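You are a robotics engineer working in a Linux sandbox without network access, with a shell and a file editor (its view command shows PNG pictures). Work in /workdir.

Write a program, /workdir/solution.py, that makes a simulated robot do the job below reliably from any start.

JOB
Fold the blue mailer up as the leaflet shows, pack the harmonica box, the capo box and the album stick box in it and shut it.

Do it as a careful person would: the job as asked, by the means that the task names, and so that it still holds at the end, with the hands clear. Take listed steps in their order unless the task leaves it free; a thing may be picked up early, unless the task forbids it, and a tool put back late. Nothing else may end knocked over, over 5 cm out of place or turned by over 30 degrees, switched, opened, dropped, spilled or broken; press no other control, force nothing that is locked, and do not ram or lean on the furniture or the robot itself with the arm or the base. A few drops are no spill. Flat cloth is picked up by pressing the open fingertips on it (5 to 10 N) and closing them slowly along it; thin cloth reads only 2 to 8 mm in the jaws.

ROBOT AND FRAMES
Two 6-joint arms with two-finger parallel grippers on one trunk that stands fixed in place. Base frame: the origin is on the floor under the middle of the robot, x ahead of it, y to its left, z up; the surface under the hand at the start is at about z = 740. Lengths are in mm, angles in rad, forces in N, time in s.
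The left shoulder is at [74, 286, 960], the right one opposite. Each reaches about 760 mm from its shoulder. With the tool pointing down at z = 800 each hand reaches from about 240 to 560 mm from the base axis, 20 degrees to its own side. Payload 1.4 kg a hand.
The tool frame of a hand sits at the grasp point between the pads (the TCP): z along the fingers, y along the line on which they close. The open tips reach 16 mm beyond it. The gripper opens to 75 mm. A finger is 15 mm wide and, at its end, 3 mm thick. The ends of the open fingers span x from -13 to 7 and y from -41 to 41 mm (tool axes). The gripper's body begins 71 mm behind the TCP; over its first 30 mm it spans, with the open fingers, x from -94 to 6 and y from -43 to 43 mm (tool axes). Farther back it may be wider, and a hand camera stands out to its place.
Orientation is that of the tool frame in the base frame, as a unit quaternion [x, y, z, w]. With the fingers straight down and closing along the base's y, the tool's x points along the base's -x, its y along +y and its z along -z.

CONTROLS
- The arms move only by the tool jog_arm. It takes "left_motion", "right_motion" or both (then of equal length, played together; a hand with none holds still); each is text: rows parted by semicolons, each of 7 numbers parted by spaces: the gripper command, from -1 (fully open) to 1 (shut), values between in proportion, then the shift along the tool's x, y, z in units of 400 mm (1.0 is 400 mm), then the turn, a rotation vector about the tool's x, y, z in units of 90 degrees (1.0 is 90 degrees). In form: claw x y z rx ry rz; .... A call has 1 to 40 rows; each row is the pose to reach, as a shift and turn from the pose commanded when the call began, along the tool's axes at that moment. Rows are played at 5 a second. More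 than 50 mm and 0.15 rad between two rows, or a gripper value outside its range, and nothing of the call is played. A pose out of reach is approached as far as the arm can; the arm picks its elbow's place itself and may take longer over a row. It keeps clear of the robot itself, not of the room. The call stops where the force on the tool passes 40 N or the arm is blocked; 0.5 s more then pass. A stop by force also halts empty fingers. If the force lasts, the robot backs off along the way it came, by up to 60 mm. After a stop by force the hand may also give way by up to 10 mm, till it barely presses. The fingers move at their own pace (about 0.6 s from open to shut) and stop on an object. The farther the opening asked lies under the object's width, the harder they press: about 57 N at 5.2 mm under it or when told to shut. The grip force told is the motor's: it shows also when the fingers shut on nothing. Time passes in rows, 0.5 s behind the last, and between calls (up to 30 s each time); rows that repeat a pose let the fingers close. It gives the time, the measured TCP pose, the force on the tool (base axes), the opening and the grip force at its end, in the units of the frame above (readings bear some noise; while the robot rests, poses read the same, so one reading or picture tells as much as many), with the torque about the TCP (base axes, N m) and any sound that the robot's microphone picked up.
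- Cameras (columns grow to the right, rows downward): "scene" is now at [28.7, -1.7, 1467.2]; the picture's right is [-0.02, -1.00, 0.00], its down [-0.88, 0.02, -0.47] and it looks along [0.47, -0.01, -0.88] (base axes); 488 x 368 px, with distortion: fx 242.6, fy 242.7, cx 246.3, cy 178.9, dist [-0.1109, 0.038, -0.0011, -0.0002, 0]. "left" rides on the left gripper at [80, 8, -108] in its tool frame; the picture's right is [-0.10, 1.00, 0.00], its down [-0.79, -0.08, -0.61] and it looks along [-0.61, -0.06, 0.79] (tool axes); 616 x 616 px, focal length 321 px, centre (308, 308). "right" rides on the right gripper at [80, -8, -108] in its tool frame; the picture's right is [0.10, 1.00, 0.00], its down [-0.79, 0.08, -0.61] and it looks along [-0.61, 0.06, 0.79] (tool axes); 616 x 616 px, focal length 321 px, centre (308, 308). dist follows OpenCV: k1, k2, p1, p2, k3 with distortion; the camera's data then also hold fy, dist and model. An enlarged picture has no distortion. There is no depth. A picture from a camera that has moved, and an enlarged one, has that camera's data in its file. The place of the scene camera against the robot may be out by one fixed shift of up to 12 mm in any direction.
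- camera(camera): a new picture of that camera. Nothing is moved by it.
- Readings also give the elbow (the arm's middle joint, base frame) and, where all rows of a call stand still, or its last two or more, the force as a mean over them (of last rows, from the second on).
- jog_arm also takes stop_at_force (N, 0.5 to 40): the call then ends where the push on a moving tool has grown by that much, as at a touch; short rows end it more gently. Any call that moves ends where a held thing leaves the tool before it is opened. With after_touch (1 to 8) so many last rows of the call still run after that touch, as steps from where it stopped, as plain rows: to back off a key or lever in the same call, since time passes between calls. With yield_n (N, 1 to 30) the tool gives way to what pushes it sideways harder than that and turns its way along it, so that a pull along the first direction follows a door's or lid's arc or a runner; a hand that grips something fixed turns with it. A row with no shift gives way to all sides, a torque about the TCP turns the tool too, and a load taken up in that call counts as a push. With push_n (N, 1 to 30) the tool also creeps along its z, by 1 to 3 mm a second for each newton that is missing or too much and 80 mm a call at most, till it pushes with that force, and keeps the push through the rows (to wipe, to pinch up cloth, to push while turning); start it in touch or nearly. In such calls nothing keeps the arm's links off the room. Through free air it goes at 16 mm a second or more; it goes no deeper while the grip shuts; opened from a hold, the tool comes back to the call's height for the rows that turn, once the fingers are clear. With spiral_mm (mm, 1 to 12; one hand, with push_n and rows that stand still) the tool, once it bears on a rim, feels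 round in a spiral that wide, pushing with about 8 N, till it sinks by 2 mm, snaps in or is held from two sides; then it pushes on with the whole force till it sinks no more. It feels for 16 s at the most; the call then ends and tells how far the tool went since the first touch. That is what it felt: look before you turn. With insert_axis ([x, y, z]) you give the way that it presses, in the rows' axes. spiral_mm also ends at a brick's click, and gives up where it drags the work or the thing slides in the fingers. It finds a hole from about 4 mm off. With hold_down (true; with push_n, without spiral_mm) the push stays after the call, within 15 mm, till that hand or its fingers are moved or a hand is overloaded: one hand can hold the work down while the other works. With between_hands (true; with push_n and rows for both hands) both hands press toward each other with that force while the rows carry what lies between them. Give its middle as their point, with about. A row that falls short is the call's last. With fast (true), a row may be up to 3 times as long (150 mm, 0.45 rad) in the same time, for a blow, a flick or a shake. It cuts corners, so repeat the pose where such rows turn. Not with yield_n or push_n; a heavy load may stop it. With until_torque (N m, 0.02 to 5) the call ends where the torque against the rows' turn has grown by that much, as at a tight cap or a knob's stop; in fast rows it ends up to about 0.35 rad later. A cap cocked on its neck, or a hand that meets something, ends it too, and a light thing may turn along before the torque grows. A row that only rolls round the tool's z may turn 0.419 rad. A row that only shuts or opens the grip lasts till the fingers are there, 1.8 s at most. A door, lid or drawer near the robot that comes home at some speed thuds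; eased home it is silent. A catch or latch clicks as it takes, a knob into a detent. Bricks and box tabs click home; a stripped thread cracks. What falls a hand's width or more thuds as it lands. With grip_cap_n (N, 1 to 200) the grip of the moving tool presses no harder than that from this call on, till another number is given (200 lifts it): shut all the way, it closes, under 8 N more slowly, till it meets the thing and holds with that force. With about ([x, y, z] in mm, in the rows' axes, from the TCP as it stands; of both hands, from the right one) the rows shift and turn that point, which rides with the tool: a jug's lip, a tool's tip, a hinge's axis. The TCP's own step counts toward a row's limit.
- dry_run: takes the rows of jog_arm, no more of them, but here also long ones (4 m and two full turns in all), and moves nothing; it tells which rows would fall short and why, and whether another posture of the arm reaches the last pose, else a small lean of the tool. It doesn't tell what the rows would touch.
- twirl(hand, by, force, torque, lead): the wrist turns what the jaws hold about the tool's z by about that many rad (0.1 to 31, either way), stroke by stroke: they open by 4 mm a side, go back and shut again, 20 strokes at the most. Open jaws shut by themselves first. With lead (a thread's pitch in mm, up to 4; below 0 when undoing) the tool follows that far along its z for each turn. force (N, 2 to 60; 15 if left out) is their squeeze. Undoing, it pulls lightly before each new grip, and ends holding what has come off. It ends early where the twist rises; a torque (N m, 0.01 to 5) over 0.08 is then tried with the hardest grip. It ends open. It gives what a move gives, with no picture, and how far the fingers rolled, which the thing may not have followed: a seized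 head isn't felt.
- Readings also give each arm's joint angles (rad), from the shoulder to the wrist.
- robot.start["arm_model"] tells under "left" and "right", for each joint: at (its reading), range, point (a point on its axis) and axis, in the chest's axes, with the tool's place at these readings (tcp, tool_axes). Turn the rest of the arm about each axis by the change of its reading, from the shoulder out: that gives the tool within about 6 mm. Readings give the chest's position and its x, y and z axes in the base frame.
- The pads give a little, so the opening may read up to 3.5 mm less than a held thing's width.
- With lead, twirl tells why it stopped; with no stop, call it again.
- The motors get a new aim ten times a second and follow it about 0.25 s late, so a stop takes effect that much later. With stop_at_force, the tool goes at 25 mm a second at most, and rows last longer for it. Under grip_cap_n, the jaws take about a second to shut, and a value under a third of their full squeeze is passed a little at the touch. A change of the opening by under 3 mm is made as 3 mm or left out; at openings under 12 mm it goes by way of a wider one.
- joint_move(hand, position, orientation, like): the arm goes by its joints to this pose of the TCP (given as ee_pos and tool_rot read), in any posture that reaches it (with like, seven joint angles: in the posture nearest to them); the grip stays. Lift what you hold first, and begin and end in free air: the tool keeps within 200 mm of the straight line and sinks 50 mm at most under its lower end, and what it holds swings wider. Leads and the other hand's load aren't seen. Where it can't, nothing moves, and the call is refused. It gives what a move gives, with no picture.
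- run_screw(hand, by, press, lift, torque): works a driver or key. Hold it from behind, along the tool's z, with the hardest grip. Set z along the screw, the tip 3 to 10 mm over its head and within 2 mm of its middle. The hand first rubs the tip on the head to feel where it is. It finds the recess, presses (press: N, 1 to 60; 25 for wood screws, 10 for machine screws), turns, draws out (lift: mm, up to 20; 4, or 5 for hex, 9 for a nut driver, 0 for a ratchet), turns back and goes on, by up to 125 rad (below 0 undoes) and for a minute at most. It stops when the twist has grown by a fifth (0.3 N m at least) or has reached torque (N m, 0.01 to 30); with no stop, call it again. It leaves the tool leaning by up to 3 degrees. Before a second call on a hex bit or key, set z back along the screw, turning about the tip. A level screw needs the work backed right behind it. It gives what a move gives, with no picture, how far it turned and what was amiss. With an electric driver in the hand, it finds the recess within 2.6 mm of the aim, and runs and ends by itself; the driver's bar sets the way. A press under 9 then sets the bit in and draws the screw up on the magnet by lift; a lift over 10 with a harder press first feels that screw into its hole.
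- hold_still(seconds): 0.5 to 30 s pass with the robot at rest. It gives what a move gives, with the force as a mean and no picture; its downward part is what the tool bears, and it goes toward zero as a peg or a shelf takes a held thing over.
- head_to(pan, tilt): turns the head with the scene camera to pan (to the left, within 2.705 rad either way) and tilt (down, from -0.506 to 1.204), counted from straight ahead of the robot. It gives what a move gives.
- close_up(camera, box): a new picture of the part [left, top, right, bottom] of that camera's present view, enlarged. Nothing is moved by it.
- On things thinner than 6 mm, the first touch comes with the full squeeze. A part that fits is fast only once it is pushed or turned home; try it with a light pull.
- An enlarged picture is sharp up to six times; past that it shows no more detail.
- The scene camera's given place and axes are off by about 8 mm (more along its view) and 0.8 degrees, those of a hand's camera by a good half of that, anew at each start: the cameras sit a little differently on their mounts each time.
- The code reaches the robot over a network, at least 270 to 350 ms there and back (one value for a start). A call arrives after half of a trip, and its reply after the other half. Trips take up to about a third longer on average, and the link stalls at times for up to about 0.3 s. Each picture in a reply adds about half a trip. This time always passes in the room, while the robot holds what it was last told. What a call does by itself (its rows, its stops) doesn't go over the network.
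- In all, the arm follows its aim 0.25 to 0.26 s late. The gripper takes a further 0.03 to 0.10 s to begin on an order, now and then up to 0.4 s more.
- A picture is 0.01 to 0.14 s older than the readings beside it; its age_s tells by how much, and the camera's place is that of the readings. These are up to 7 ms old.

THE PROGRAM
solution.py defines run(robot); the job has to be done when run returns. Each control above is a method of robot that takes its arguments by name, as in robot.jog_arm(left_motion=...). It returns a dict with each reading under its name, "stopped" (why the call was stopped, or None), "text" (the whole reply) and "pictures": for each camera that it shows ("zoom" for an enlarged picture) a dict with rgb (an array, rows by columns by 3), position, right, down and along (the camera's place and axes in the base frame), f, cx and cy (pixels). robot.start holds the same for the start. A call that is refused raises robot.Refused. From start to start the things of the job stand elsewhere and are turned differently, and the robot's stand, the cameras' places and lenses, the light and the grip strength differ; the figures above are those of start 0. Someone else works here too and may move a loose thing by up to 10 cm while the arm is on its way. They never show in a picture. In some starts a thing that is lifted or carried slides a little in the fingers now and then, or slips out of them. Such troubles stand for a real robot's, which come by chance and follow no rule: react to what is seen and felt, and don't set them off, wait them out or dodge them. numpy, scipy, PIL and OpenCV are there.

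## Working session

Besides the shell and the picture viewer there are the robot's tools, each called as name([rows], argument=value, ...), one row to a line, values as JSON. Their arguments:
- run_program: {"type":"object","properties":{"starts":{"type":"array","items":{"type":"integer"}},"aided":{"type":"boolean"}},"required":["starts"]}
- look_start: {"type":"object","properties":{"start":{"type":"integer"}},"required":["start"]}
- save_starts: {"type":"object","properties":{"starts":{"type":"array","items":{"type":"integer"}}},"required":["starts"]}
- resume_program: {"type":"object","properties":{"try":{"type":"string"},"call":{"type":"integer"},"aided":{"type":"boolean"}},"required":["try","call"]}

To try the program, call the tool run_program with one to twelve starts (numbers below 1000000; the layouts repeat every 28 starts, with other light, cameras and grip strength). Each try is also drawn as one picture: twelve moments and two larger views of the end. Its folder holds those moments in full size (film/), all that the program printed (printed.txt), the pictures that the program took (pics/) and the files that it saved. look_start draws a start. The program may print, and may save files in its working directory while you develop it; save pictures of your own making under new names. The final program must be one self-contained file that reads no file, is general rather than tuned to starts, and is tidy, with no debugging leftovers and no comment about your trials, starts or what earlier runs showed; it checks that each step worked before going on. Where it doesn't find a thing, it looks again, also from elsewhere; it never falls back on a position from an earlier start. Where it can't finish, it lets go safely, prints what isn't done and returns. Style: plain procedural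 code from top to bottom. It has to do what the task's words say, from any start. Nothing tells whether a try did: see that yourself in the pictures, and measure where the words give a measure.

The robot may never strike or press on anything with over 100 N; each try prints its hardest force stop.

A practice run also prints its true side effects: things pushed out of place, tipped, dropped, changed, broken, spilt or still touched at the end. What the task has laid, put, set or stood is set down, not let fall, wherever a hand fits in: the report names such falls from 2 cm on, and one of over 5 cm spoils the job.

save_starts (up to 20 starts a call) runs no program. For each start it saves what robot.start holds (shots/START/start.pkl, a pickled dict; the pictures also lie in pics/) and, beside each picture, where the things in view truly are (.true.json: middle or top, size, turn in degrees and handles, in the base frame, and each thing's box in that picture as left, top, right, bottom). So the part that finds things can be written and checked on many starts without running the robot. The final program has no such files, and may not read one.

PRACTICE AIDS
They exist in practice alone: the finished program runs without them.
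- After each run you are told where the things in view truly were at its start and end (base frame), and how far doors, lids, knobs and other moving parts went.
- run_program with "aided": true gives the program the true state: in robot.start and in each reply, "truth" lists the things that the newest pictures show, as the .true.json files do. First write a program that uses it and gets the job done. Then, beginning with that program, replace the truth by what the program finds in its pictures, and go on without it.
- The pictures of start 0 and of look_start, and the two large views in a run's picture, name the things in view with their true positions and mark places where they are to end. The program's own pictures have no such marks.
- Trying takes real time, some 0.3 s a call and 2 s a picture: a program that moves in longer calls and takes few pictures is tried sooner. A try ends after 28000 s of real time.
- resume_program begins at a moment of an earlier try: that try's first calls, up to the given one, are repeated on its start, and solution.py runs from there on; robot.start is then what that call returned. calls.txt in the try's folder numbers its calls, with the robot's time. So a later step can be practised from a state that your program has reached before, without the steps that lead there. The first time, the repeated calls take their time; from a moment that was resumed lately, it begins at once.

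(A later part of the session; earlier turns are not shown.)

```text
truly, parts that move: blue mailer right outer wall turns from 90 (shut) to 0 (open) degrees: -0 at the start, -0 to 0.1 on the way, 0 at the end; blue mailer right wall top turns from 90 (shut) to 0 (open) degrees: 0 at the start, -3.8 to 4.9 on the way, 0.4 at the end; blue mailer right back ear turns from 90 (shut) to 0 (open) degrees: 0 at the start, 0 to 0.1 on the way, 0.1 at the end; blue mailer right inner wall turns from 90 (shut) to 0 (open) degrees: 0 at the start, 0 to 50.1 on the way, 18.5 at the end; blue mailer right front ear turns from 90 (shut) to 0 (open) degrees: -0 at the start, -0 to -0 on the way, -0 at the end; blue mailer back wall turns from 90 (shut) to 0 (open) degrees: -0 at the start, -0.4 to 38.4 on the way, 5.1 at the end; blue mailer right lid wing turns from 90 (shut) to 0 (open) degrees: 0 at the start, 0 to 0 on the way, 0 at the end; blue mailer front wall turns from 90 (shut) to 0 (open) degrees: 0 at the start, 0 to 56 on the way, 20.5 at the end
Stopped: the back fold does not stay. Not done: raising the front and back walls, folding the left ears in, folding the right ears in, locking the right side, locking the left side, packing the boxes, folding the lid's wings, shutting the lid.

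start 118: the program ran to its end; ended at 2027 s after 907 calls; force stops 0; side effects: none; picture: runs/074_start118/film.png
truly, at the start (base frame, mm): blue mailer middle [363.0, 214.0, 741.0], turned -98.0 degrees; harmonica box middle [430.0, -303.0, 756.0], turned -135.0 degrees; blue mailer inside top [367.0, 213.0, 743.0], turned -98.0 degrees; capo box middle [379.0, -252.0, 756.0], turned -135.0 degrees; album stick box middle [328.0, -201.0, 756.0], turned -135.0 degrees; blue mailer right outer wall middle [344.0, 75.0, 741.0], turned to -0.0 degrees (shut 90.0, open 0.0); blue mailer right front ear middle [253.0, 101.0, 741.0], turned to -0.0 degrees (shut 90.0, open 0.0); blue mailer right wall top middle [339.0, 36.0, 741.0], turned to 0.0 degrees (shut 90.0, open 0.0); blue mailer front wall middle [268.0, 226.0, 741.0], turned to 0.0 degrees (shut 90.0, open 0.0); blue mailer right inner wall middle [334.0, -3.0, 741.0], turned to 0.0 degrees (shut 90.0, open 0.0); blue mailer right back ear middle [439.0, 76.0, 741.0], turned to 0.0 degrees (shut 90.0, open 0.0); order board middle [379.0, -252.0, 744.0], turned -135.0 degrees; blue mailer back wall middle [457.0, 201.0, 741.0], turned to -0.0 degrees (shut 90.0, open 0.0); blue mailer right lid wing middle [534.0, 70.0, 741.0], turned to 0.0 degrees (shut 90.0, open 0.0); blue mailer left front ear middle [286.0, 352.0, 741.0], turned to -0.0 degrees (shut 90.0, open 0.0); blue mailer left outer wall middle [381.0, 353.0, 741.0], turned to -0.0 degrees (shut 90.0, open 0.0)
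truly, at the end (base frame, mm): blue mailer middle [452.0, 201.0, 741.0], turned -88.0 degrees; harmonica box middle [489.0, 201.0, 751.0], turned -89.0 degrees; blue mailer inside top [456.0, 201.0, 743.0], turned -88.0 degrees; capo box middle [437.0, 238.0, 751.0], turned -88.0 degrees; album stick box middle [444.0, 157.0, 751.0], turned -87.0 degrees; blue mailer left wall top middle [449.0, 301.0, 814.0], turned to 90.7 degrees (shut 90.0, open 0.0); blue mailer left front ear middle [416.0, 300.0, 777.0], turned to 89.5 degrees (shut 90.0, open 0.0); blue mailer left outer wall middle [449.0, 305.0, 778.0], turned to 89.6 degrees (shut 90.0, open 0.0); blue mailer left lid wing middle [450.0, 291.0, 787.0], turned to 94.2 degrees (shut 90.0, open 0.0); blue mailer left inner wall middle [449.0, 298.0, 778.0], turned to 88.7 degrees (shut 90.0, open 0.0); purple mini plug middle [492.0, 657.0, 754.0], turned 90.0 degrees; order board middle [379.0, -252.0, 744.0], turned -135.0 degrees; blue mailer tuck flap middle [396.0, 199.0, 780.0], turned to 90.2 degrees (shut 90.0, open 0.0); blue mailer front wall middle [393.0, 199.0, 778.0], turned to 89.3 degrees (shut 90.0, open 0.0); blue mailer lid middle [453.0, 201.0, 814.0], turned to 89.5 degrees (shut 90.0, open 0.0); red mini plug middle [492.0, 689.0, 754.0], turned 90.0 degrees
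truly, parts that move: blue mailer right outer wall turns from 90 (shut) to 0 (open) degrees: -0 at the start, -0.1 to 90.4 on the way, 89.6 at the end; blue mailer right front ear turns from 90 (shut) to 0 (open) degrees: -0 at the start, -4.8 to 151.7 on the way, 89.5 at the end; blue mailer right wall top turns from 90 (shut) to 0 (open) degrees: 0 at the start, -2.3 to 90.2 on the way, 89.3 at the end; blue mailer front wall turns from 90 (shut) to 0 (open) degrees: 0 at the start, 0 to 137.2 on the way, 89.3 at the end; blue mailer right inner wall turns from 90 (shut) to 0 (open) degrees: 0 at the start, 0 to 133.6 on the way, 90.2 at the end; blue mailer right back ear turns from 90 (shut) to 0 (open) degrees: 0 at the start, -23.5 to 138.7 on the way, 89.5 at the end; blue mailer back wall turns from 90 (shut) to 0 (open) degrees: -0 at the start, -0.1 to 146.3 on the way, 91 at the end; blue mailer right lid wing turns from 90 (shut) to 0 (open) degrees: 0 at the start, 0 to 155.1 on the way, 92 at the end
The mailer is folded, packed and shut.

start 124: the program ran to its end; ended at 1870 s after 854 calls; force stops 0; side effects: none; picture: runs/074_start124/film.png
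truly, at the start (base frame, mm): blue mailer middle [332.0, 58.0, 741.0], turned -111.0 degrees; harmonica box middle [237.0, -261.0, 756.0], turned 61.0 degrees; blue mailer inside top [335.0, 56.0, 743.0], turned -111.0 degrees; capo box middle [300.0, -296.0, 756.0], turned 61.0 degrees; album stick box middle [363.0, -331.0, 756.0], turned 61.0 degrees; order board middle [300.0, -296.0, 744.0], turned 61.0 degrees; blue mailer right outer wall middle [282.0, -73.0, 741.0], turned to -0.0 degrees (shut 90.0, open 0.0); blue mailer right front ear middle [199.0, -27.0, 741.0], turned to -0.0 degrees (shut 90.0, open 0.0); blue mailer front wall middle [243.0, 92.0, 741.0], turned to 0.0 degrees (shut 90.0, open 0.0); blue mailer right wall top middle [268.0, -110.0, 741.0], turned to 0.0 degrees (shut 90.0, open 0.0); blue mailer right back ear middle [375.0, -94.0, 741.0], turned to 0.0 degrees (shut 90.0, open 0.0); blue mailer right inner wall middle [254.0, -147.0, 741.0], turned to 0.0 degrees (shut 90.0, open 0.0); blue mailer back wall middle [421.0, 24.0, 741.0], turned to -0.0 degrees (shut 90.0, open 0.0); blue mailer right lid wing middle [466.0, -121.0, 741.0], turned to 0.0 degrees (shut 90.0, open 0.0); blue mailer left front ear middle [289.0, 209.0, 741.0], turned to -0.0 degrees (shut 90.0, open 0.0); blue mailer left outer wall middle [381.0, 189.0, 741.0], turned to -0.0 degrees (shut 90.0, open 0.0)
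truly, at the end (base frame, mm): blue mailer middle [385.0, 289.0, 741.0], turned -82.0 degrees; harmonica box middle [421.0, 299.0, 751.0], turned 99.0 degrees; capo box middle [362.0, 330.0, 751.0], turned 100.0 degrees; album stick box middle [382.0, 252.0, 751.0], turned 99.0 degrees; blue mailer left wall top middle [371.0, 389.0, 815.0], turned to 89.4 degrees (shut 90.0, open 0.0); blue mailer left outer wall middle [371.0, 392.0, 778.0], turned to 89.6 degrees (shut 90.0, open 0.0); blue mailer left lid wing middle [374.0, 380.0, 785.0], turned to 91.9 degrees (shut 90.0, open 0.0); blue mailer left inner wall middle [372.0, 385.0, 779.0], turned to 90.0 degrees (shut 90.0, open 0.0); purple mini plug middle [442.0, 557.0, 754.0], turned 90.0 degrees; blue mailer lid middle [385.0, 289.0, 812.0], turned to 91.3 degrees (shut 90.0, open 0.0); red mini plug middle [442.0, 589.0, 754.0], turned 90.0 degrees; blue mailer front wall middle [326.0, 281.0, 778.0], turned to 89.3 degrees (shut 90.0, open 0.0); blue mailer tuck flap middle [329.0, 282.0, 777.0], turned to 88.4 degrees (shut 90.0, open 0.0); green mini plug middle [442.0, 621.0, 754.0], turned 90.0 degrees; order board middle [300.0, -296.0, 744.0], turned 61.0 degrees; blue mailer back wall middle [443.0, 297.0, 778.0], turned to 91.0 degrees (shut 90.0, open 0.0)
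truly, parts that move: blue mailer right outer wall turns from 90 (shut) to 0 (open) degrees: -0 at the start, -0.3 to 90.4 on the way, 89.6 at the end; blue mailer right front ear turns from 90 (shut) to 0 (open) degrees: -0 at the start, -0 to 149.9 on the way, 89.5 at the end; blue mailer front wall turns from 90 (shut) to 0 (open) degrees: 0 at the start, 0 to 134 on the way, 89.3 at the end; blue mailer right wall top turns from 90 (shut) to 0 (open) degrees: 0 at the start, -3.5 to 91.7 on the way, 90.7 at the end; blue mailer right back ear turns from 90 (shut) to 0 (open) degrees: 0 at the start, -25.8 to 144.2 on the way, 89.5 at the end; blue mailer right inner wall turns from 90 (shut) to 0 (open) degrees: 0 at the start, -0.1 to 136.6 on the way, 88.7 at the end; blue mailer back wall turns from 90 (shut) to 0 (open) degrees: -0 at the start, -0.5 to 147 on the way, 91 at the end; blue mailer right lid wing turns from 90 (shut) to 0 (open) degrees: 0 at the start, 0 to 157.4 on the way, 93.5 at the end
The mailer is folded, packed and shut.

start 137: the program ran to its end; ended at 953 s after 423 calls; force stops 4, the hardest at 40 N; side effects: merch bin was pushed out of place; picture: runs/074_start137/film.png
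truly, at the start (base frame, mm): blue mailer middle [311.0, 284.0, 741.0], turned -73.0 degrees; harmonica box middle [272.0, -109.0, 756.0], turned 64.0 degrees; blue mailer inside top [315.0, 285.0, 743.0], turned -73.0 degrees; capo box middle [336.0, -141.0, 756.0], turned 64.0 degrees; album stick box middle [401.0, -172.0, 756.0], turned 64.0 degrees; order board middle [336.0, -141.0, 744.0], turned 64.0 degrees; blue mailer right inner wall middle [374.0, 74.0, 741.0], turned to 0.0 degrees (shut 90.0, open 0.0); blue mailer front wall middle [220.0, 257.0, 741.0], turned to 0.0 degrees (shut 90.0, open 0.0); blue mailer right wall top middle [363.0, 112.0, 741.0], turned to 0.0 degrees (shut 90.0, open 0.0); blue mailer back wall middle [403.0, 311.0, 741.0], turned to -0.0 degrees (shut 90.0, open 0.0); blue mailer right outer wall middle [351.0, 150.0, 741.0], turned to -0.0 degrees (shut 90.0, open 0.0); blue mailer right front ear middle [257.0, 136.0, 741.0], turned to -0.0 degrees (shut 90.0, open 0.0); blue mailer right back ear middle [438.0, 190.0, 741.0], turned to 0.0 degrees (shut 90.0, open 0.0); blue mailer left outer wall middle [271.0, 418.0, 741.0], turned to -0.0 degrees (shut 90.0, open 0.0); blue mailer left front ear middle [185.0, 378.0, 741.0], turned to -0.0 degrees (shut 90.0, open 0.0); blue mailer left back ear middle [365.0, 432.0, 741.0], turned to 0.0 degrees (shut 90.0, open 0.0)
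truly, at the end (base frame, mm): blue mailer middle [320.0, -52.0, 772.0], turned -113.0 degrees; harmonica box middle [268.0, -108.0, 756.0], turned 62.0 degrees; blue mailer inside top [324.0, -54.0, 772.0], turned -113.0 degrees; album stick box middle [401.0, -174.0, 756.0], turned 65.0 degrees; blue mailer right inner wall middle [241.0, -252.0, 798.0], turned to 23.0 degrees (shut 90.0, open 0.0); blue mailer right wall top middle [251.0, -218.0, 782.0], turned to 0.0 degrees (shut 90.0, open 0.0); blue mailer right lid wing middle [435.0, -228.0, 811.0], turned to 0.0 degrees (shut 90.0, open 0.0); blue mailer right back ear middle [351.0, -203.0, 774.0], turned to 0.7 degrees (shut 90.0, open 0.0); blue mailer right outer wall middle [266.0, -181.0, 780.0], turned to 0.5 degrees (shut 90.0, open 0.0); blue mailer right front ear middle [195.0, -134.0, 820.0], turned to 0.2 degrees (shut 90.0, open 0.0); purple mini plug middle [442.0, 757.0, 754.0], turned 90.0 degrees; order board middle [336.0, -141.0, 744.0], turned 64.0 degrees; red mini plug middle [442.0, 789.0, 754.0], turned 90.0 degrees; blue mailer left inner wall middle [409.0, 145.0, 773.0], turned to 21.8 degrees (shut 90.0, open 0.0); blue mailer lid middle [482.0, -119.0, 804.0], turned to -1.5 degrees (shut 90.0, open 0.0); green mini plug middle [442.0, 821.0, 754.0], turned 90.0 degrees
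truly, parts that move: blue mailer right inner wall turns from 90 (shut) to 0 (open) degrees: 0 at the start, 0 to 49.4 on the way, 23 at the end; blue mailer front wall turns from 90 (shut) to 0 (open) degrees: 0 at the start, 0 to 43.9 on the way, 15.9 at the end; blue mailer right wall top turns from 90 (shut) to 0 (open) degrees: 0 at the start, -4.4 to 10.9 on the way, 0 at the end; blue mailer back wall turns from 90 (shut) to 0 (open) degrees: -0 at the start, -0.1 to 91.4 on the way, 44.5 at the end; blue mailer right outer wall turns from 90 (shut) to 0 (open) degrees: -0 at the start, -2 to 9.8 on the way, 0.5 at the end; blue mailer right front ear turns from 90 (shut) to 0 (open) degrees: -0 at the start, -0 to 0.2 on the way, 0.2 at the end; blue mailer right back ear turns from 90 (shut) to 0 (open) degrees: 0 at the start, -6.1 to 1.1 on the way, 0.7 at the end; blue mailer left outer wall turns from 90 (shut) to 0 (open) degrees: -0 at the start, -0.7 to 5 on the way, 0.3 at the end
Stopped: the mailer is not seen as it should be. Not done: raising the front and back walls, folding the left ears in, folding the right ears in, locking the right side, locking the left side, packing the boxes, folding the lid's wings, shutting the lid.

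start 138: the program ran to its end; ended at 2030 s after 920 calls; force stops 0; side effects: none; picture: runs/074_start138/film.png
truly, at the start (base frame, mm): blue mailer middle [412.0, 243.0, 741.0], turned -86.0 degrees; harmonica box middle [352.0, -112.0, 756.0], turned 94.0 degrees; blue mailer inside top [416.0, 243.0, 743.0], turned -86.0 degrees; capo box middle [424.0, -107.0, 756.0], turned 94.0 degrees; album stick box middle [496.0, -103.0, 756.0], turned 94.0 degrees; blue mailer front wall middle [317.0, 236.0, 741.0], turned to 0.0 degrees (shut 90.0, open 0.0); blue mailer right front ear middle [327.0, 110.0, 741.0], turned to -0.0 degrees (shut 90.0, open 0.0); blue mailer left front ear middle [308.0, 362.0, 741.0], turned to -0.0 degrees (shut 90.0, open 0.0); blue mailer right outer wall middle [422.0, 103.0, 741.0], turned to -0.0 degrees (shut 90.0, open 0.0); blue mailer left outer wall middle [401.0, 383.0, 741.0], turned to -0.0 degrees (shut 90.0, open 0.0); blue mailer back wall middle [507.0, 250.0, 741.0], turned to -0.0 degrees (shut 90.0, open 0.0); blue mailer right wall top middle [425.0, 64.0, 741.0], turned to 0.0 degrees (shut 90.0, open 0.0); blue mailer right back ear middle [515.0, 124.0, 741.0], turned to 0.0 degrees (shut 90.0, open 0.0); blue mailer left wall top middle [398.0, 422.0, 741.0], turned to 0.0 degrees (shut 90.0, open 0.0); blue mailer right inner wall middle [428.0, 24.0, 741.0], turned to 0.0 degrees (shut 90.0, open 0.0); blue mailer left back ear middle [496.0, 376.0, 741.0], turned to 0.0 degrees (shut 90.0, open 0.0)
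truly, at the end (base frame, mm): blue mailer middle [426.0, 246.0, 741.0], turned -89.0 degrees; capo box middle [412.0, 284.0, 751.0], turned 92.0 degrees; album stick box middle [414.0, 202.0, 751.0], turned 91.0 degrees; blue mailer left wall top middle [424.0, 347.0, 815.0], turned to 90.3 degrees (shut 90.0, open 0.0); blue mailer left outer wall middle [424.0, 350.0, 778.0], turned to 89.6 degrees (shut 90.0, open 0.0); blue mailer left lid wing middle [426.0, 337.0, 785.0], turned to 92.7 degrees (shut 90.0, open 0.0); blue mailer left inner wall middle [424.0, 343.0, 779.0], turned to 89.2 degrees (shut 90.0, open 0.0); blue mailer front wall middle [366.0, 245.0, 778.0], turned to 89.4 degrees (shut 90.0, open 0.0); blue mailer lid middle [426.0, 246.0, 812.0], turned to 91.4 degrees (shut 90.0, open 0.0); blue mailer tuck flap middle [369.0, 246.0, 777.0], turned to 88.2 degrees (shut 90.0, open 0.0); blue mailer back wall middle [484.0, 247.0, 778.0], turned to 90.9 degrees (shut 90.0, open 0.0); blue mailer right wall top middle [427.0, 146.0, 815.0], turned to 89.7 degrees (shut 90.0, open 0.0); blue mailer right lid wing middle [429.0, 156.0, 785.0], turned to 92.9 degrees (shut 90.0, open 0.0); blue mailer right front ear middle [394.0, 146.0, 777.0], turned to 89.5 degrees (shut 90.0, open 0.0); blue mailer right inner wall middle [427.0, 150.0, 779.0], turned to 89.7 degrees (shut 90.0, open 0.0); blue mailer right outer wall middle [427.0, 143.0, 778.0], turned to 89.6 degrees (shut 90.0, open 0.0)
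truly, parts that move: blue mailer front wall turns from 90 (shut) to 0 (open) degrees: 0 at the start, 0 to 143.4 on the way, 89.4 at the end; blue mailer right front ear turns from 90 (shut) to 0 (open) degrees: -0 at the start, -18.9 to 150.5 on the way, 89.5 at the end; blue mailer left front ear turns from 90 (shut) to 0 (open) degrees: -0 at the start, -18.9 to 146.7 on the way, 89.5 at the end; blue mailer right outer wall turns from 90 (shut) to 0 (open) degrees: -0 at the start, -0.5 to 90.4 on the way, 89.6 at the end; blue mailer left outer wall turns from 90 (shut) to 0 (open) degrees: -0 at the start, -0 to 90.4 on the way, 89.6 at the end; blue mailer back wall turns from 90 (shut) to 0 (open) degrees: -0 at the start, -0.2 to 146.4 on the way, 90.9 at the end; blue mailer right wall top turns from 90 (shut) to 0 (open) degrees: 0 at the start, -3.7 to 90.7 on the way, 89.7 at the end; blue mailer right back ear turns from 90 (shut) to 0 (open) degrees: 0 at the start, -23.9 to 143.6 on the way, 89.5 at the end
The mailer is folded, packed and shut.

start 141: the program ran to its end; ended at 1851 s after 833 calls; force stops 0; side effects: none; picture: runs/074_start141/film.png
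truly, at the start (base frame, mm): blue mailer middle [390.0, 196.0, 741.0], turned -122.0 degrees; harmonica box middle [478.0, -192.0, 756.0], turned -101.0 degrees; blue mailer inside top [394.0, 193.0, 743.0], turned -122.0 degrees; capo box middle [408.0, -178.0, 756.0], turned -101.0 degrees; album stick box middle [337.0, -164.0, 756.0], turned -101.0 degrees; blue mailer right outer wall middle [315.0, 77.0, 741.0], turned to -0.0 degrees (shut 90.0, open 0.0); blue mailer front wall middle [310.0, 247.0, 741.0], turned to 0.0 degrees (shut 90.0, open 0.0); blue mailer right front ear middle [243.0, 139.0, 741.0], turned to -0.0 degrees (shut 90.0, open 0.0); blue mailer back wall middle [471.0, 144.0, 741.0], turned to -0.0 degrees (shut 90.0, open 0.0); blue mailer right back ear middle [402.0, 38.0, 741.0], turned to 0.0 degrees (shut 90.0, open 0.0); blue mailer right wall top middle [294.0, 44.0, 741.0], turned to 0.0 degrees (shut 90.0, open 0.0); blue mailer right inner wall middle [273.0, 10.0, 741.0], turned to 0.0 degrees (shut 90.0, open 0.0); order board middle [408.0, -178.0, 744.0], turned -101.0 degrees; blue mailer left outer wall middle [465.0, 314.0, 741.0], turned to -0.0 degrees (shut 90.0, open 0.0); blue mailer left front ear middle [378.0, 353.0, 741.0], turned to -0.0 degrees (shut 90.0, open 0.0); blue mailer left back ear middle [537.0, 252.0, 741.0], turned to 0.0 degrees (shut 90.0, open 0.0)
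truly, at the end (base frame, mm): blue mailer middle [394.0, 284.0, 741.0], turned -83.0 degrees; harmonica box middle [427.0, 274.0, 751.0], turned -84.0 degrees; capo box middle [375.0, 317.0, 751.0], turned -83.0 degrees; album stick box middle [386.0, 236.0, 751.0], turned -83.0 degrees; blue mailer left wall top middle [382.0, 383.0, 815.0], turned to 89.9 degrees (shut 90.0, open 0.0); blue mailer left front ear middle [349.0, 379.0, 777.0], turned to 89.5 degrees (shut 90.0, open 0.0); blue mailer left outer wall middle [382.0, 386.0, 778.0], turned to 89.6 degrees (shut 90.0, open 0.0); blue mailer left lid wing middle [385.0, 374.0, 785.0], turned to 92.7 degrees (shut 90.0, open 0.0); blue mailer left inner wall middle [383.0, 379.0, 779.0], turned to 89.5 degrees (shut 90.0, open 0.0); blue mailer left back ear middle [414.0, 387.0, 776.0], turned to 89.5 degrees (shut 90.0, open 0.0); blue mailer lid middle [394.0, 284.0, 812.0], turned to 91.3 degrees (shut 90.0, open 0.0); blue mailer front wall middle [335.0, 277.0, 778.0], turned to 89.3 degrees (shut 90.0, open 0.0); blue mailer tuck flap middle [338.0, 277.0, 777.0], turned to 88.4 degrees (shut 90.0, open 0.0); blue mailer back wall middle [452.0, 290.0, 778.0], turned to 91.0 degrees (shut 90.0, open 0.0); blue mailer right wall top middle [406.0, 184.0, 815.0], turned to 89.1 degrees (shut 90.0, open 0.0); blue mailer right lid wing middle [406.0, 195.0, 785.0], turned to 95.2 degrees (shut 90.0, open 0.0)
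truly, parts that move: blue mailer right outer wall turns from 90 (shut) to 0 (open) degrees: -0 at the start, -0.6 to 90.4 on the way, 89.6 at the end; blue mailer front wall turns from 90 (shut) to 0 (open) degrees: 0 at the start, 0 to 139.3 on the way, 89.3 at the end; blue mailer right front ear turns from 90 (shut) to 0 (open) degrees: -0 at the start, -8.7 to 148.9 on the way, 89.5 at the end; blue mailer back wall turns from 90 (shut) to 0 (open) degrees: -0 at the start, -0.1 to 147.3 on the way, 91 at the end; blue mailer right back ear turns from 90 (shut) to 0 (open) degrees: 0 at the start, -26.6 to 146.1 on the way, 89.5 at the end; blue mailer right wall top turns from 90 (shut) to 0 (open) degrees: 0 at the start, -3.4 to 91 on the way, 89.1 at the end; blue mailer right inner wall turns from 90 (shut) to 0 (open) degrees: 0 at the start, 0 to 137.3 on the way, 90.3 at the end; blue mailer left outer wall turns from 90 (shut) to 0 (open) degrees: -0 at the start, -0 to 90.4 on the way, 89.6 at the end
The mailer is folded, packed and shut.

start 142: the program ran to its end; ended at 1980 s after 897 calls; force stops 0; side effects: none; picture: runs/074_start142/film.png
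truly, at the start (base frame, mm): blue mailer middle [400.0, 104.0, 741.0], turned -115.0 degrees; harmonica box middle [371.0, -268.0, 756.0], turned 99.0 degrees; blue mailer inside top [403.0, 103.0, 743.0], turned -115.0 degrees; capo box middle [442.0, -257.0, 756.0], turned 99.0 degrees; album stick box middle [513.0, -246.0, 756.0], turned 99.0 degrees; blue mailer right front ear middle [261.0, 30.0, 741.0], turned to -0.0 degrees (shut 90.0, open 0.0); blue mailer front wall middle [313.0, 145.0, 741.0], turned to 0.0 degrees (shut 90.0, open 0.0); blue mailer right outer wall middle [341.0, -23.0, 741.0], turned to -0.0 degrees (shut 90.0, open 0.0); blue mailer right wall top middle [324.0, -59.0, 741.0], turned to 0.0 degrees (shut 90.0, open 0.0); order board middle [442.0, -257.0, 744.0], turned 99.0 degrees; blue mailer right inner wall middle [307.0, -94.0, 741.0], turned to 0.0 degrees (shut 90.0, open 0.0); blue mailer right back ear middle [432.0, -50.0, 741.0], turned to 0.0 degrees (shut 90.0, open 0.0); blue mailer left front ear middle [368.0, 259.0, 741.0], turned to -0.0 degrees (shut 90.0, open 0.0); blue mailer back wall middle [486.0, 64.0, 741.0], turned to -0.0 degrees (shut 90.0, open 0.0); blue mailer left outer wall middle [459.0, 231.0, 741.0], turned to -0.0 degrees (shut 90.0, open 0.0); blue mailer right lid wing middle [521.0, -84.0, 741.0], turned to 0.0 degrees (shut 90.0, open 0.0)
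truly, at the end (base frame, mm): blue mailer middle [420.0, 181.0, 741.0], turned -83.0 degrees; harmonica box middle [458.0, 179.0, 751.0], turned -83.0 degrees; capo box middle [402.0, 218.0, 751.0], turned -82.0 degrees; album stick box middle [416.0, 140.0, 751.0], turned -83.0 degrees; blue mailer left wall top middle [407.0, 280.0, 815.0], turned to 89.4 degrees (shut 90.0, open 0.0); blue mailer left front ear middle [375.0, 276.0, 777.0], turned to 89.5 degrees (shut 90.0, open 0.0); blue mailer left outer wall middle [407.0, 284.0, 778.0], turned to 89.6 degrees (shut 90.0, open 0.0); blue mailer left lid wing middle [409.0, 271.0, 786.0], turned to 92.9 degrees (shut 90.0, open 0.0); blue mailer left inner wall middle [408.0, 277.0, 779.0], turned to 90.0 degrees (shut 90.0, open 0.0); purple mini plug middle [542.0, 607.0, 754.0], turned 90.0 degrees; blue mailer lid middle [420.0, 181.0, 813.0], turned to 90.2 degrees (shut 90.0, open 0.0); red mini plug middle [542.0, 639.0, 754.0], turned 90.0 degrees; blue mailer tuck flap middle [364.0, 174.0, 779.0], turned to 89.5 degrees (shut 90.0, open 0.0); blue mailer front wall middle [361.0, 173.0, 778.0], turned to 89.3 degrees (shut 90.0, open 0.0); order board middle [442.0, -257.0, 744.0], turned 99.0 degrees; green mini plug middle [542.0, 671.0, 754.0], turned 90.0 degrees
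truly, parts that move: blue mailer right front ear turns from 90 (shut) to 0 (open) degrees: -0 at the start, -5.7 to 151.5 on the way, 89.5 at the end; blue mailer front wall turns from 90 (shut) to 0 (open) degrees: 0 at the start, 0 to 137.7 on the way, 89.3 at the end; blue mailer right outer wall turns from 90 (shut) to 0 (open) degrees: -0 at the start, -0 to 90.4 on the way, 89.6 at the end; blue mailer right wall top turns from 90 (shut) to 0 (open) degrees: 0 at the start, -2.1 to 91 on the way, 89.3 at the end; blue mailer right inner wall turns from 90 (shut) to 0 (open) degrees: 0 at the start, 0 to 133.8 on the way, 90.1 at the end; blue mailer right back ear turns from 90 (shut) to 0 (open) degrees: 0 at the start, -25.6 to 142.5 on the way, 89.5 at the end; blue mailer left front ear turns from 90 (shut) to 0 (open) degrees: -0 at the start, -5.7 to 147.7 on the way, 89.5 at the end; blue mailer back wall turns from 90 (shut) to 0 (open) degrees: -0 at the start, -0 to 147 on the way, 91 at the end
The mailer is folded, packed and shut.

start 148: the program ran to its end; ended at 1902 s after 852 calls; force stops 0; side effects: none; picture: runs/074_start148/film.png
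truly, at the start (base frame, mm): blue mailer middle [409.0, 126.0, 741.0], turned -106.0 degrees; harmonica box middle [342.0, -329.0, 756.0], turned 116.0 degrees; blue mailer inside top [413.0, 125.0, 743.0], turned -106.0 degrees; capo box middle [407.0, -298.0, 756.0], turned 116.0 degrees; album stick box middle [472.0, -267.0, 756.0], turned 116.0 degrees; order board middle [407.0, -298.0, 744.0], turned 116.0 degrees; blue mailer right inner wall middle [348.0, -84.0, 741.0], turned to 0.0 degrees (shut 90.0, open 0.0); blue mailer right wall top middle [359.0, -47.0, 741.0], turned to 0.0 degrees (shut 90.0, open 0.0); blue mailer right front ear middle [283.0, 31.0, 741.0], turned to -0.0 degrees (shut 90.0, open 0.0); blue mailer front wall middle [317.0, 153.0, 741.0], turned to 0.0 degrees (shut 90.0, open 0.0); blue mailer right outer wall middle [370.0, -8.0, 741.0], turned to -0.0 degrees (shut 90.0, open 0.0); blue mailer right back ear middle [464.0, -22.0, 741.0], turned to 0.0 degrees (shut 90.0, open 0.0); blue mailer left front ear middle [354.0, 274.0, 741.0], turned to -0.0 degrees (shut 90.0, open 0.0); blue mailer right lid wing middle [557.0, -41.0, 741.0], turned to 0.0 degrees (shut 90.0, open 0.0); blue mailer back wall middle [501.0, 99.0, 741.0], turned to -0.0 degrees (shut 90.0, open 0.0); blue mailer left outer wall middle [448.0, 260.0, 741.0], turned to -0.0 degrees (shut 90.0, open 0.0)
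truly, at the end (base frame, mm): blue mailer middle [418.0, 203.0, 741.0], turned -84.0 degrees; harmonica box middle [450.0, 203.0, 751.0], turned -81.0 degrees; capo box middle [400.0, 237.0, 751.0], turned -85.0 degrees; album stick box middle [410.0, 159.0, 751.0], turned -83.0 degrees; blue mailer left wall top middle [409.0, 303.0, 814.0], turned to 90.7 degrees (shut 90.0, open 0.0); blue mailer left front ear middle [376.0, 299.0, 777.0], turned to 89.5 degrees (shut 90.0, open 0.0); blue mailer left outer wall middle [408.0, 306.0, 778.0], turned to 89.6 degrees (shut 90.0, open 0.0); blue mailer left lid wing middle [411.0, 293.0, 786.0], turned to 92.8 degrees (shut 90.0, open 0.0); blue mailer left inner wall middle [409.0, 299.0, 778.0], turned to 88.8 degrees (shut 90.0, open 0.0); order board middle [407.0, -298.0, 744.0], turned 116.0 degrees; blue mailer lid middle [419.0, 203.0, 813.0], turned to 90.5 degrees (shut 90.0, open 0.0); purple mini plug middle [542.0, 607.0, 754.0], turned 90.0 degrees; blue mailer front wall middle [359.0, 197.0, 778.0], turned to 89.3 degrees (shut 90.0, open 0.0); blue mailer tuck flap middle [362.0, 197.0, 778.0], turned to 89.1 degrees (shut 90.0, open 0.0); red mini plug middle [542.0, 639.0, 754.0], turned 90.0 degrees; green mini plug middle [542.0, 671.0, 754.0], turned 90.0 degrees
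truly, parts that move: blue mailer right inner wall turns from 90 (shut) to 0 (open) degrees: 0 at the start, 0 to 135.2 on the way, 89.8 at the end; blue mailer right wall top turns from 90 (shut) to 0 (open) degrees: 0 at the start, -2.3 to 91 on the way, 89.6 at the end; blue mailer right front ear turns from 90 (shut) to 0 (open) degrees: -0 at the start, -5.7 to 150.4 on the way, 89.5 at the end; blue mailer front wall turns from 90 (shut) to 0 (open) degrees: 0 at the start, 0 to 137.7 on the way, 89.3 at the end; blue mailer right outer wall turns from 90 (shut) to 0 (open) degrees: -0 at the start, -0 to 90.4 on the way, 89.6 at the end; blue mailer right back ear turns from 90 (shut) to 0 (open) degrees: 0 at the start, -21.1 to 141.7 on the way, 89.5 at the end; blue mailer left front ear turns from 90 (shut) to 0 (open) degrees: -0 at the start, -5.7 to 151.4 on the way, 89.5 at the end; blue mailer right lid wing turns from 90 (shut) to 0 (open) degrees: 0 at the start, 0 to 156.6 on the way, 92.9 at the end
The mailer is folded, packed and shut.

start 151: the program ran to its end; ended at 1223 s after 544 calls; force stops 1, the hardest at 40 N; side effects: none; picture: runs/074_start151/film.png
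truly, at the start (base frame, mm): blue mailer middle [360.0, 163.0, 741.0], turned -58.0 degrees; harmonica box middle [441.0, -131.0, 756.0], turned -17.0 degrees; blue mailer inside top [363.0, 165.0, 743.0], turned -58.0 degrees; capo box middle [420.0, -200.0, 756.0], turned -17.0 degrees; album stick box middle [399.0, -269.0, 756.0], turned -17.0 degrees; blue mailer front wall middle [280.0, 112.0, 741.0], turned to 0.0 degrees (shut 90.0, open 0.0); blue mailer right front ear middle [348.0, 6.0, 741.0], turned to -0.0 degrees (shut 90.0, open 0.0); blue mailer left front ear middle [213.0, 219.0, 741.0], turned to -0.0 degrees (shut 90.0, open 0.0); order board middle [420.0, -200.0, 744.0], turned -17.0 degrees; blue mailer right outer wall middle [435.0, 45.0, 741.0], turned to -0.0 degrees (shut 90.0, open 0.0); blue mailer back wall middle [441.0, 215.0, 741.0], turned to -0.0 degrees (shut 90.0, open 0.0); blue mailer left outer wall middle [285.0, 281.0, 741.0], turned to -0.0 degrees (shut 90.0, open 0.0); blue mailer right wall top middle [456.0, 11.0, 741.0], turned to 0.0 degrees (shut 90.0, open 0.0); blue mailer right back ear middle [507.0, 107.0, 741.0], turned to 0.0 degrees (shut 90.0, open 0.0); blue mailer left wall top middle [263.0, 315.0, 741.0], turned to 0.0 degrees (shut 90.0, open 0.0); blue mailer left back ear middle [371.0, 320.0, 741.0], turned to 0.0 degrees (shut 90.0, open 0.0)
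truly, at the end (base frame, mm): blue mailer middle [425.0, 288.0, 741.0], turned -85.0 degrees; harmonica box middle [441.0, -131.0, 756.0], turned -17.0 degrees; blue mailer inside top [429.0, 288.0, 743.0], turned -85.0 degrees; capo box middle [420.0, -200.0, 756.0], turned -17.0 degrees; album stick box middle [399.0, -269.0, 756.0], turned -17.0 degrees; blue mailer left lid wing middle [466.0, 408.0, 872.0], turned to 25.2 degrees (shut 90.0, open 0.0); blue mailer left front ear middle [383.0, 386.0, 778.0], turned to 86.7 degrees (shut 90.0, open 0.0); blue mailer left inner wall middle [407.0, 503.0, 756.0], turned to 21.3 degrees (shut 90.0, open 0.0); blue mailer left wall top middle [410.0, 467.0, 742.0], turned to 0.8 degrees (shut 90.0, open 0.0); blue mailer tuck flap middle [489.0, 293.0, 962.0], turned to 0.1 degrees (shut 90.0, open 0.0); blue mailer left back ear middle [450.0, 394.0, 778.0], turned to 81.0 degrees (shut 90.0, open 0.0); blue mailer left outer wall middle [413.0, 427.0, 742.0], turned to 0.2 degrees (shut 90.0, open 0.0); blue mailer lid middle [487.0, 293.0, 872.0], turned to 0.9 degrees (shut 90.0, open 0.0); blue mailer front wall middle [365.0, 283.0, 778.0], turned to 87.4 degrees (shut 90.0, open 0.0); blue mailer back wall middle [485.0, 293.0, 778.0], turned to 88.0 degrees (shut 90.0, open 0.0); blue mailer right wall top middle [433.0, 188.0, 815.0], turned to 90.0 degrees (shut 90.0, open 0.0)
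truly, parts that move: blue mailer front wall turns from 90 (shut) to 0 (open) degrees: 0 at the start, 0 to 134.9 on the way, 87.4 at the end; blue mailer right front ear turns from 90 (shut) to 0 (open) degrees: -0 at the start, -2.1 to 149 on the way, 89.5 at the end; blue mailer left front ear turns from 90 (shut) to 0 (open) degrees: -0 at the start, -1.3 to 146.1 on the way, 86.7 at the end; blue mailer right outer wall turns from 90 (shut) to 0 (open) degrees: -0 at the start, -0 to 90.4 on the way, 89.6 at the end; blue mailer back wall turns from 90 (shut) to 0 (open) degrees: -0 at the start, -0 to 147.2 on the way, 88 at the end; blue mailer left outer wall turns from 90 (shut) to 0 (open) degrees: -0 at the start, -0.3 to 3 on the way, 0.2 at the end; blue mailer right wall top turns from 90 (shut) to 0 (open) degrees: 0 at the start, -1.6 to 90.9 on the way, 90 at the end; blue mailer right back ear turns from 90 (shut) to 0 (open) degrees: 0 at the start, -26.4 to 143.6 on the way, 89.5 at the end
Stopped: a place is out of the right hand's reach. Not done: locking the left side, packing the boxes, folding the lid's wings, shutting the lid.

start 154: the program ran to its end; ended at 2069 s after 932 calls; force stops 0; side effects: none; picture: runs/074_start154/film.png
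truly, at the start (base frame, mm): blue mailer middle [299.0, 196.0, 741.0], turned -73.0 degrees; harmonica box middle [314.0, -205.0, 756.0], turned -18.0 degrees; blue mailer inside top [303.0, 197.0, 743.0], turned -73.0 degrees; capo box middle [291.0, -274.0, 756.0], turned -18.0 degrees; album stick box middle [269.0, -342.0, 756.0], turned -18.0 degrees; blue mailer right front ear middle [247.0, 47.0, 741.0], turned to -0.0 degrees (shut 90.0, open 0.0); order board middle [291.0, -274.0, 744.0], turned -18.0 degrees; blue mailer right outer wall middle [341.0, 62.0, 741.0], turned to -0.0 degrees (shut 90.0, open 0.0); blue mailer right wall top middle [353.0, 24.0, 741.0], turned to 0.0 degrees (shut 90.0, open 0.0); blue mailer right inner wall middle [364.0, -13.0, 741.0], turned to 0.0 degrees (shut 90.0, open 0.0); blue mailer front wall middle [208.0, 167.0, 741.0], turned to 0.0 degrees (shut 90.0, open 0.0); blue mailer right back ear middle [426.0, 104.0, 741.0], turned to 0.0 degrees (shut 90.0, open 0.0); blue mailer back wall middle [390.0, 225.0, 741.0], turned to -0.0 degrees (shut 90.0, open 0.0); blue mailer left front ear middle [171.0, 288.0, 741.0], turned to -0.0 degrees (shut 90.0, open 0.0); blue mailer right lid wing middle [515.0, 139.0, 741.0], turned to 0.0 degrees (shut 90.0, open 0.0); blue mailer left outer wall middle [257.0, 330.0, 741.0], turned to -0.0 degrees (shut 90.0, open 0.0)
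truly, at the end (base frame, mm): blue mailer middle [407.0, 297.0, 741.0], turned -84.0 degrees; blue mailer inside top [411.0, 297.0, 743.0], turned -84.0 degrees; blue mailer left wall top middle [397.0, 397.0, 815.0], turned to 89.5 degrees (shut 90.0, open 0.0); blue mailer left front ear middle [364.0, 393.0, 777.0], turned to 89.5 degrees (shut 90.0, open 0.0); blue mailer left outer wall middle [396.0, 400.0, 778.0], turned to 89.6 degrees (shut 90.0, open 0.0); blue mailer left lid wing middle [399.0, 387.0, 785.0], turned to 93.1 degrees (shut 90.0, open 0.0); blue mailer left inner wall middle [397.0, 393.0, 779.0], turned to 90.0 degrees (shut 90.0, open 0.0); blue mailer left back ear middle [429.0, 400.0, 776.0], turned to 89.5 degrees (shut 90.0, open 0.0); blue mailer lid middle [407.0, 297.0, 812.0], turned to 91.3 degrees (shut 90.0, open 0.0); blue mailer front wall middle [347.0, 291.0, 778.0], turned to 89.3 degrees (shut 90.0, open 0.0); blue mailer tuck flap middle [350.0, 291.0, 777.0], turned to 88.4 degrees (shut 90.0, open 0.0); purple mini plug middle [442.0, 657.0, 754.0], turned 90.0 degrees; order board middle [291.0, -274.0, 744.0], turned -18.0 degrees; blue mailer back wall middle [465.0, 303.0, 778.0], turned to 91.0 degrees (shut 90.0, open 0.0); red mini plug middle [442.0, 689.0, 754.0], turned 90.0 degrees; blue mailer right wall top middle [416.0, 197.0, 815.0], turned to 89.6 degrees (shut 90.0, open 0.0)
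truly, parts that move: blue mailer right front ear turns from 90 (shut) to 0 (open) degrees: -0 at the start, -5.9 to 150.8 on the way, 89.5 at the end; blue mailer right outer wall turns from 90 (shut) to 0 (open) degrees: -0 at the start, -0.3 to 90.4 on the way, 89.6 at the end; blue mailer right wall top turns from 90 (shut) to 0 (open) degrees: 0 at the start, -3.8 to 90.9 on the way, 89.6 at the end; blue mailer right inner wall turns from 90 (shut) to 0 (open) degrees: 0 at the start, 0 to 134.7 on the way, 89.8 at the end; blue mailer front wall turns from 90 (shut) to 0 (open) degrees: 0 at the start, 0 to 137.9 on the way, 89.3 at the end; blue mailer right back ear turns from 90 (shut) to 0 (open) degrees: 0 at the start, -26.1 to 141.9 on the way, 89.5 at the end; blue mailer back wall turns from 90 (shut) to 0 (open) degrees: -0 at the start, -0 to 147.1 on the way, 91 at the end; blue mailer left front ear turns from 90 (shut) to 0 (open) degrees: -0 at the start, -5.9 to 151.4 on the way, 89.5 at the end
The mailer is folded, packed and shut.
```

```bash
cd /workdir; ls runs/074_start115 runs/074_start115/pics | head -30; ls runs/074_start115/pics | wc -l; sed -n '1,3p;700,703p' runs/074_start115/calls.txt | cut -c1-300
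```

```text
runs/074_start115:
calls.txt
film
film.png
pics
printed.txt
solution.py

runs/074_start115/pics:
000_left.json
000_left.png
000_right.json
000_right.png
000_scene.json
000_scene.png
003_scene.json
003_scene.png
004_zoom.json
004_zoom.png
007_right.json
007_right.png
010_right.json
010_right.png
012_right.json
012_right.png
015_right.json
015_right.png
019_right.json
019_right.png
022_right.json
214
1 1.7 s joint_move
2 3.5 s joint_move
3 3.9 s camera
700 1639.3 s jog_arm
701 1640.8 s jog_arm
702 1644.4 s jog_arm
703 1647.3 s jog_arm
```

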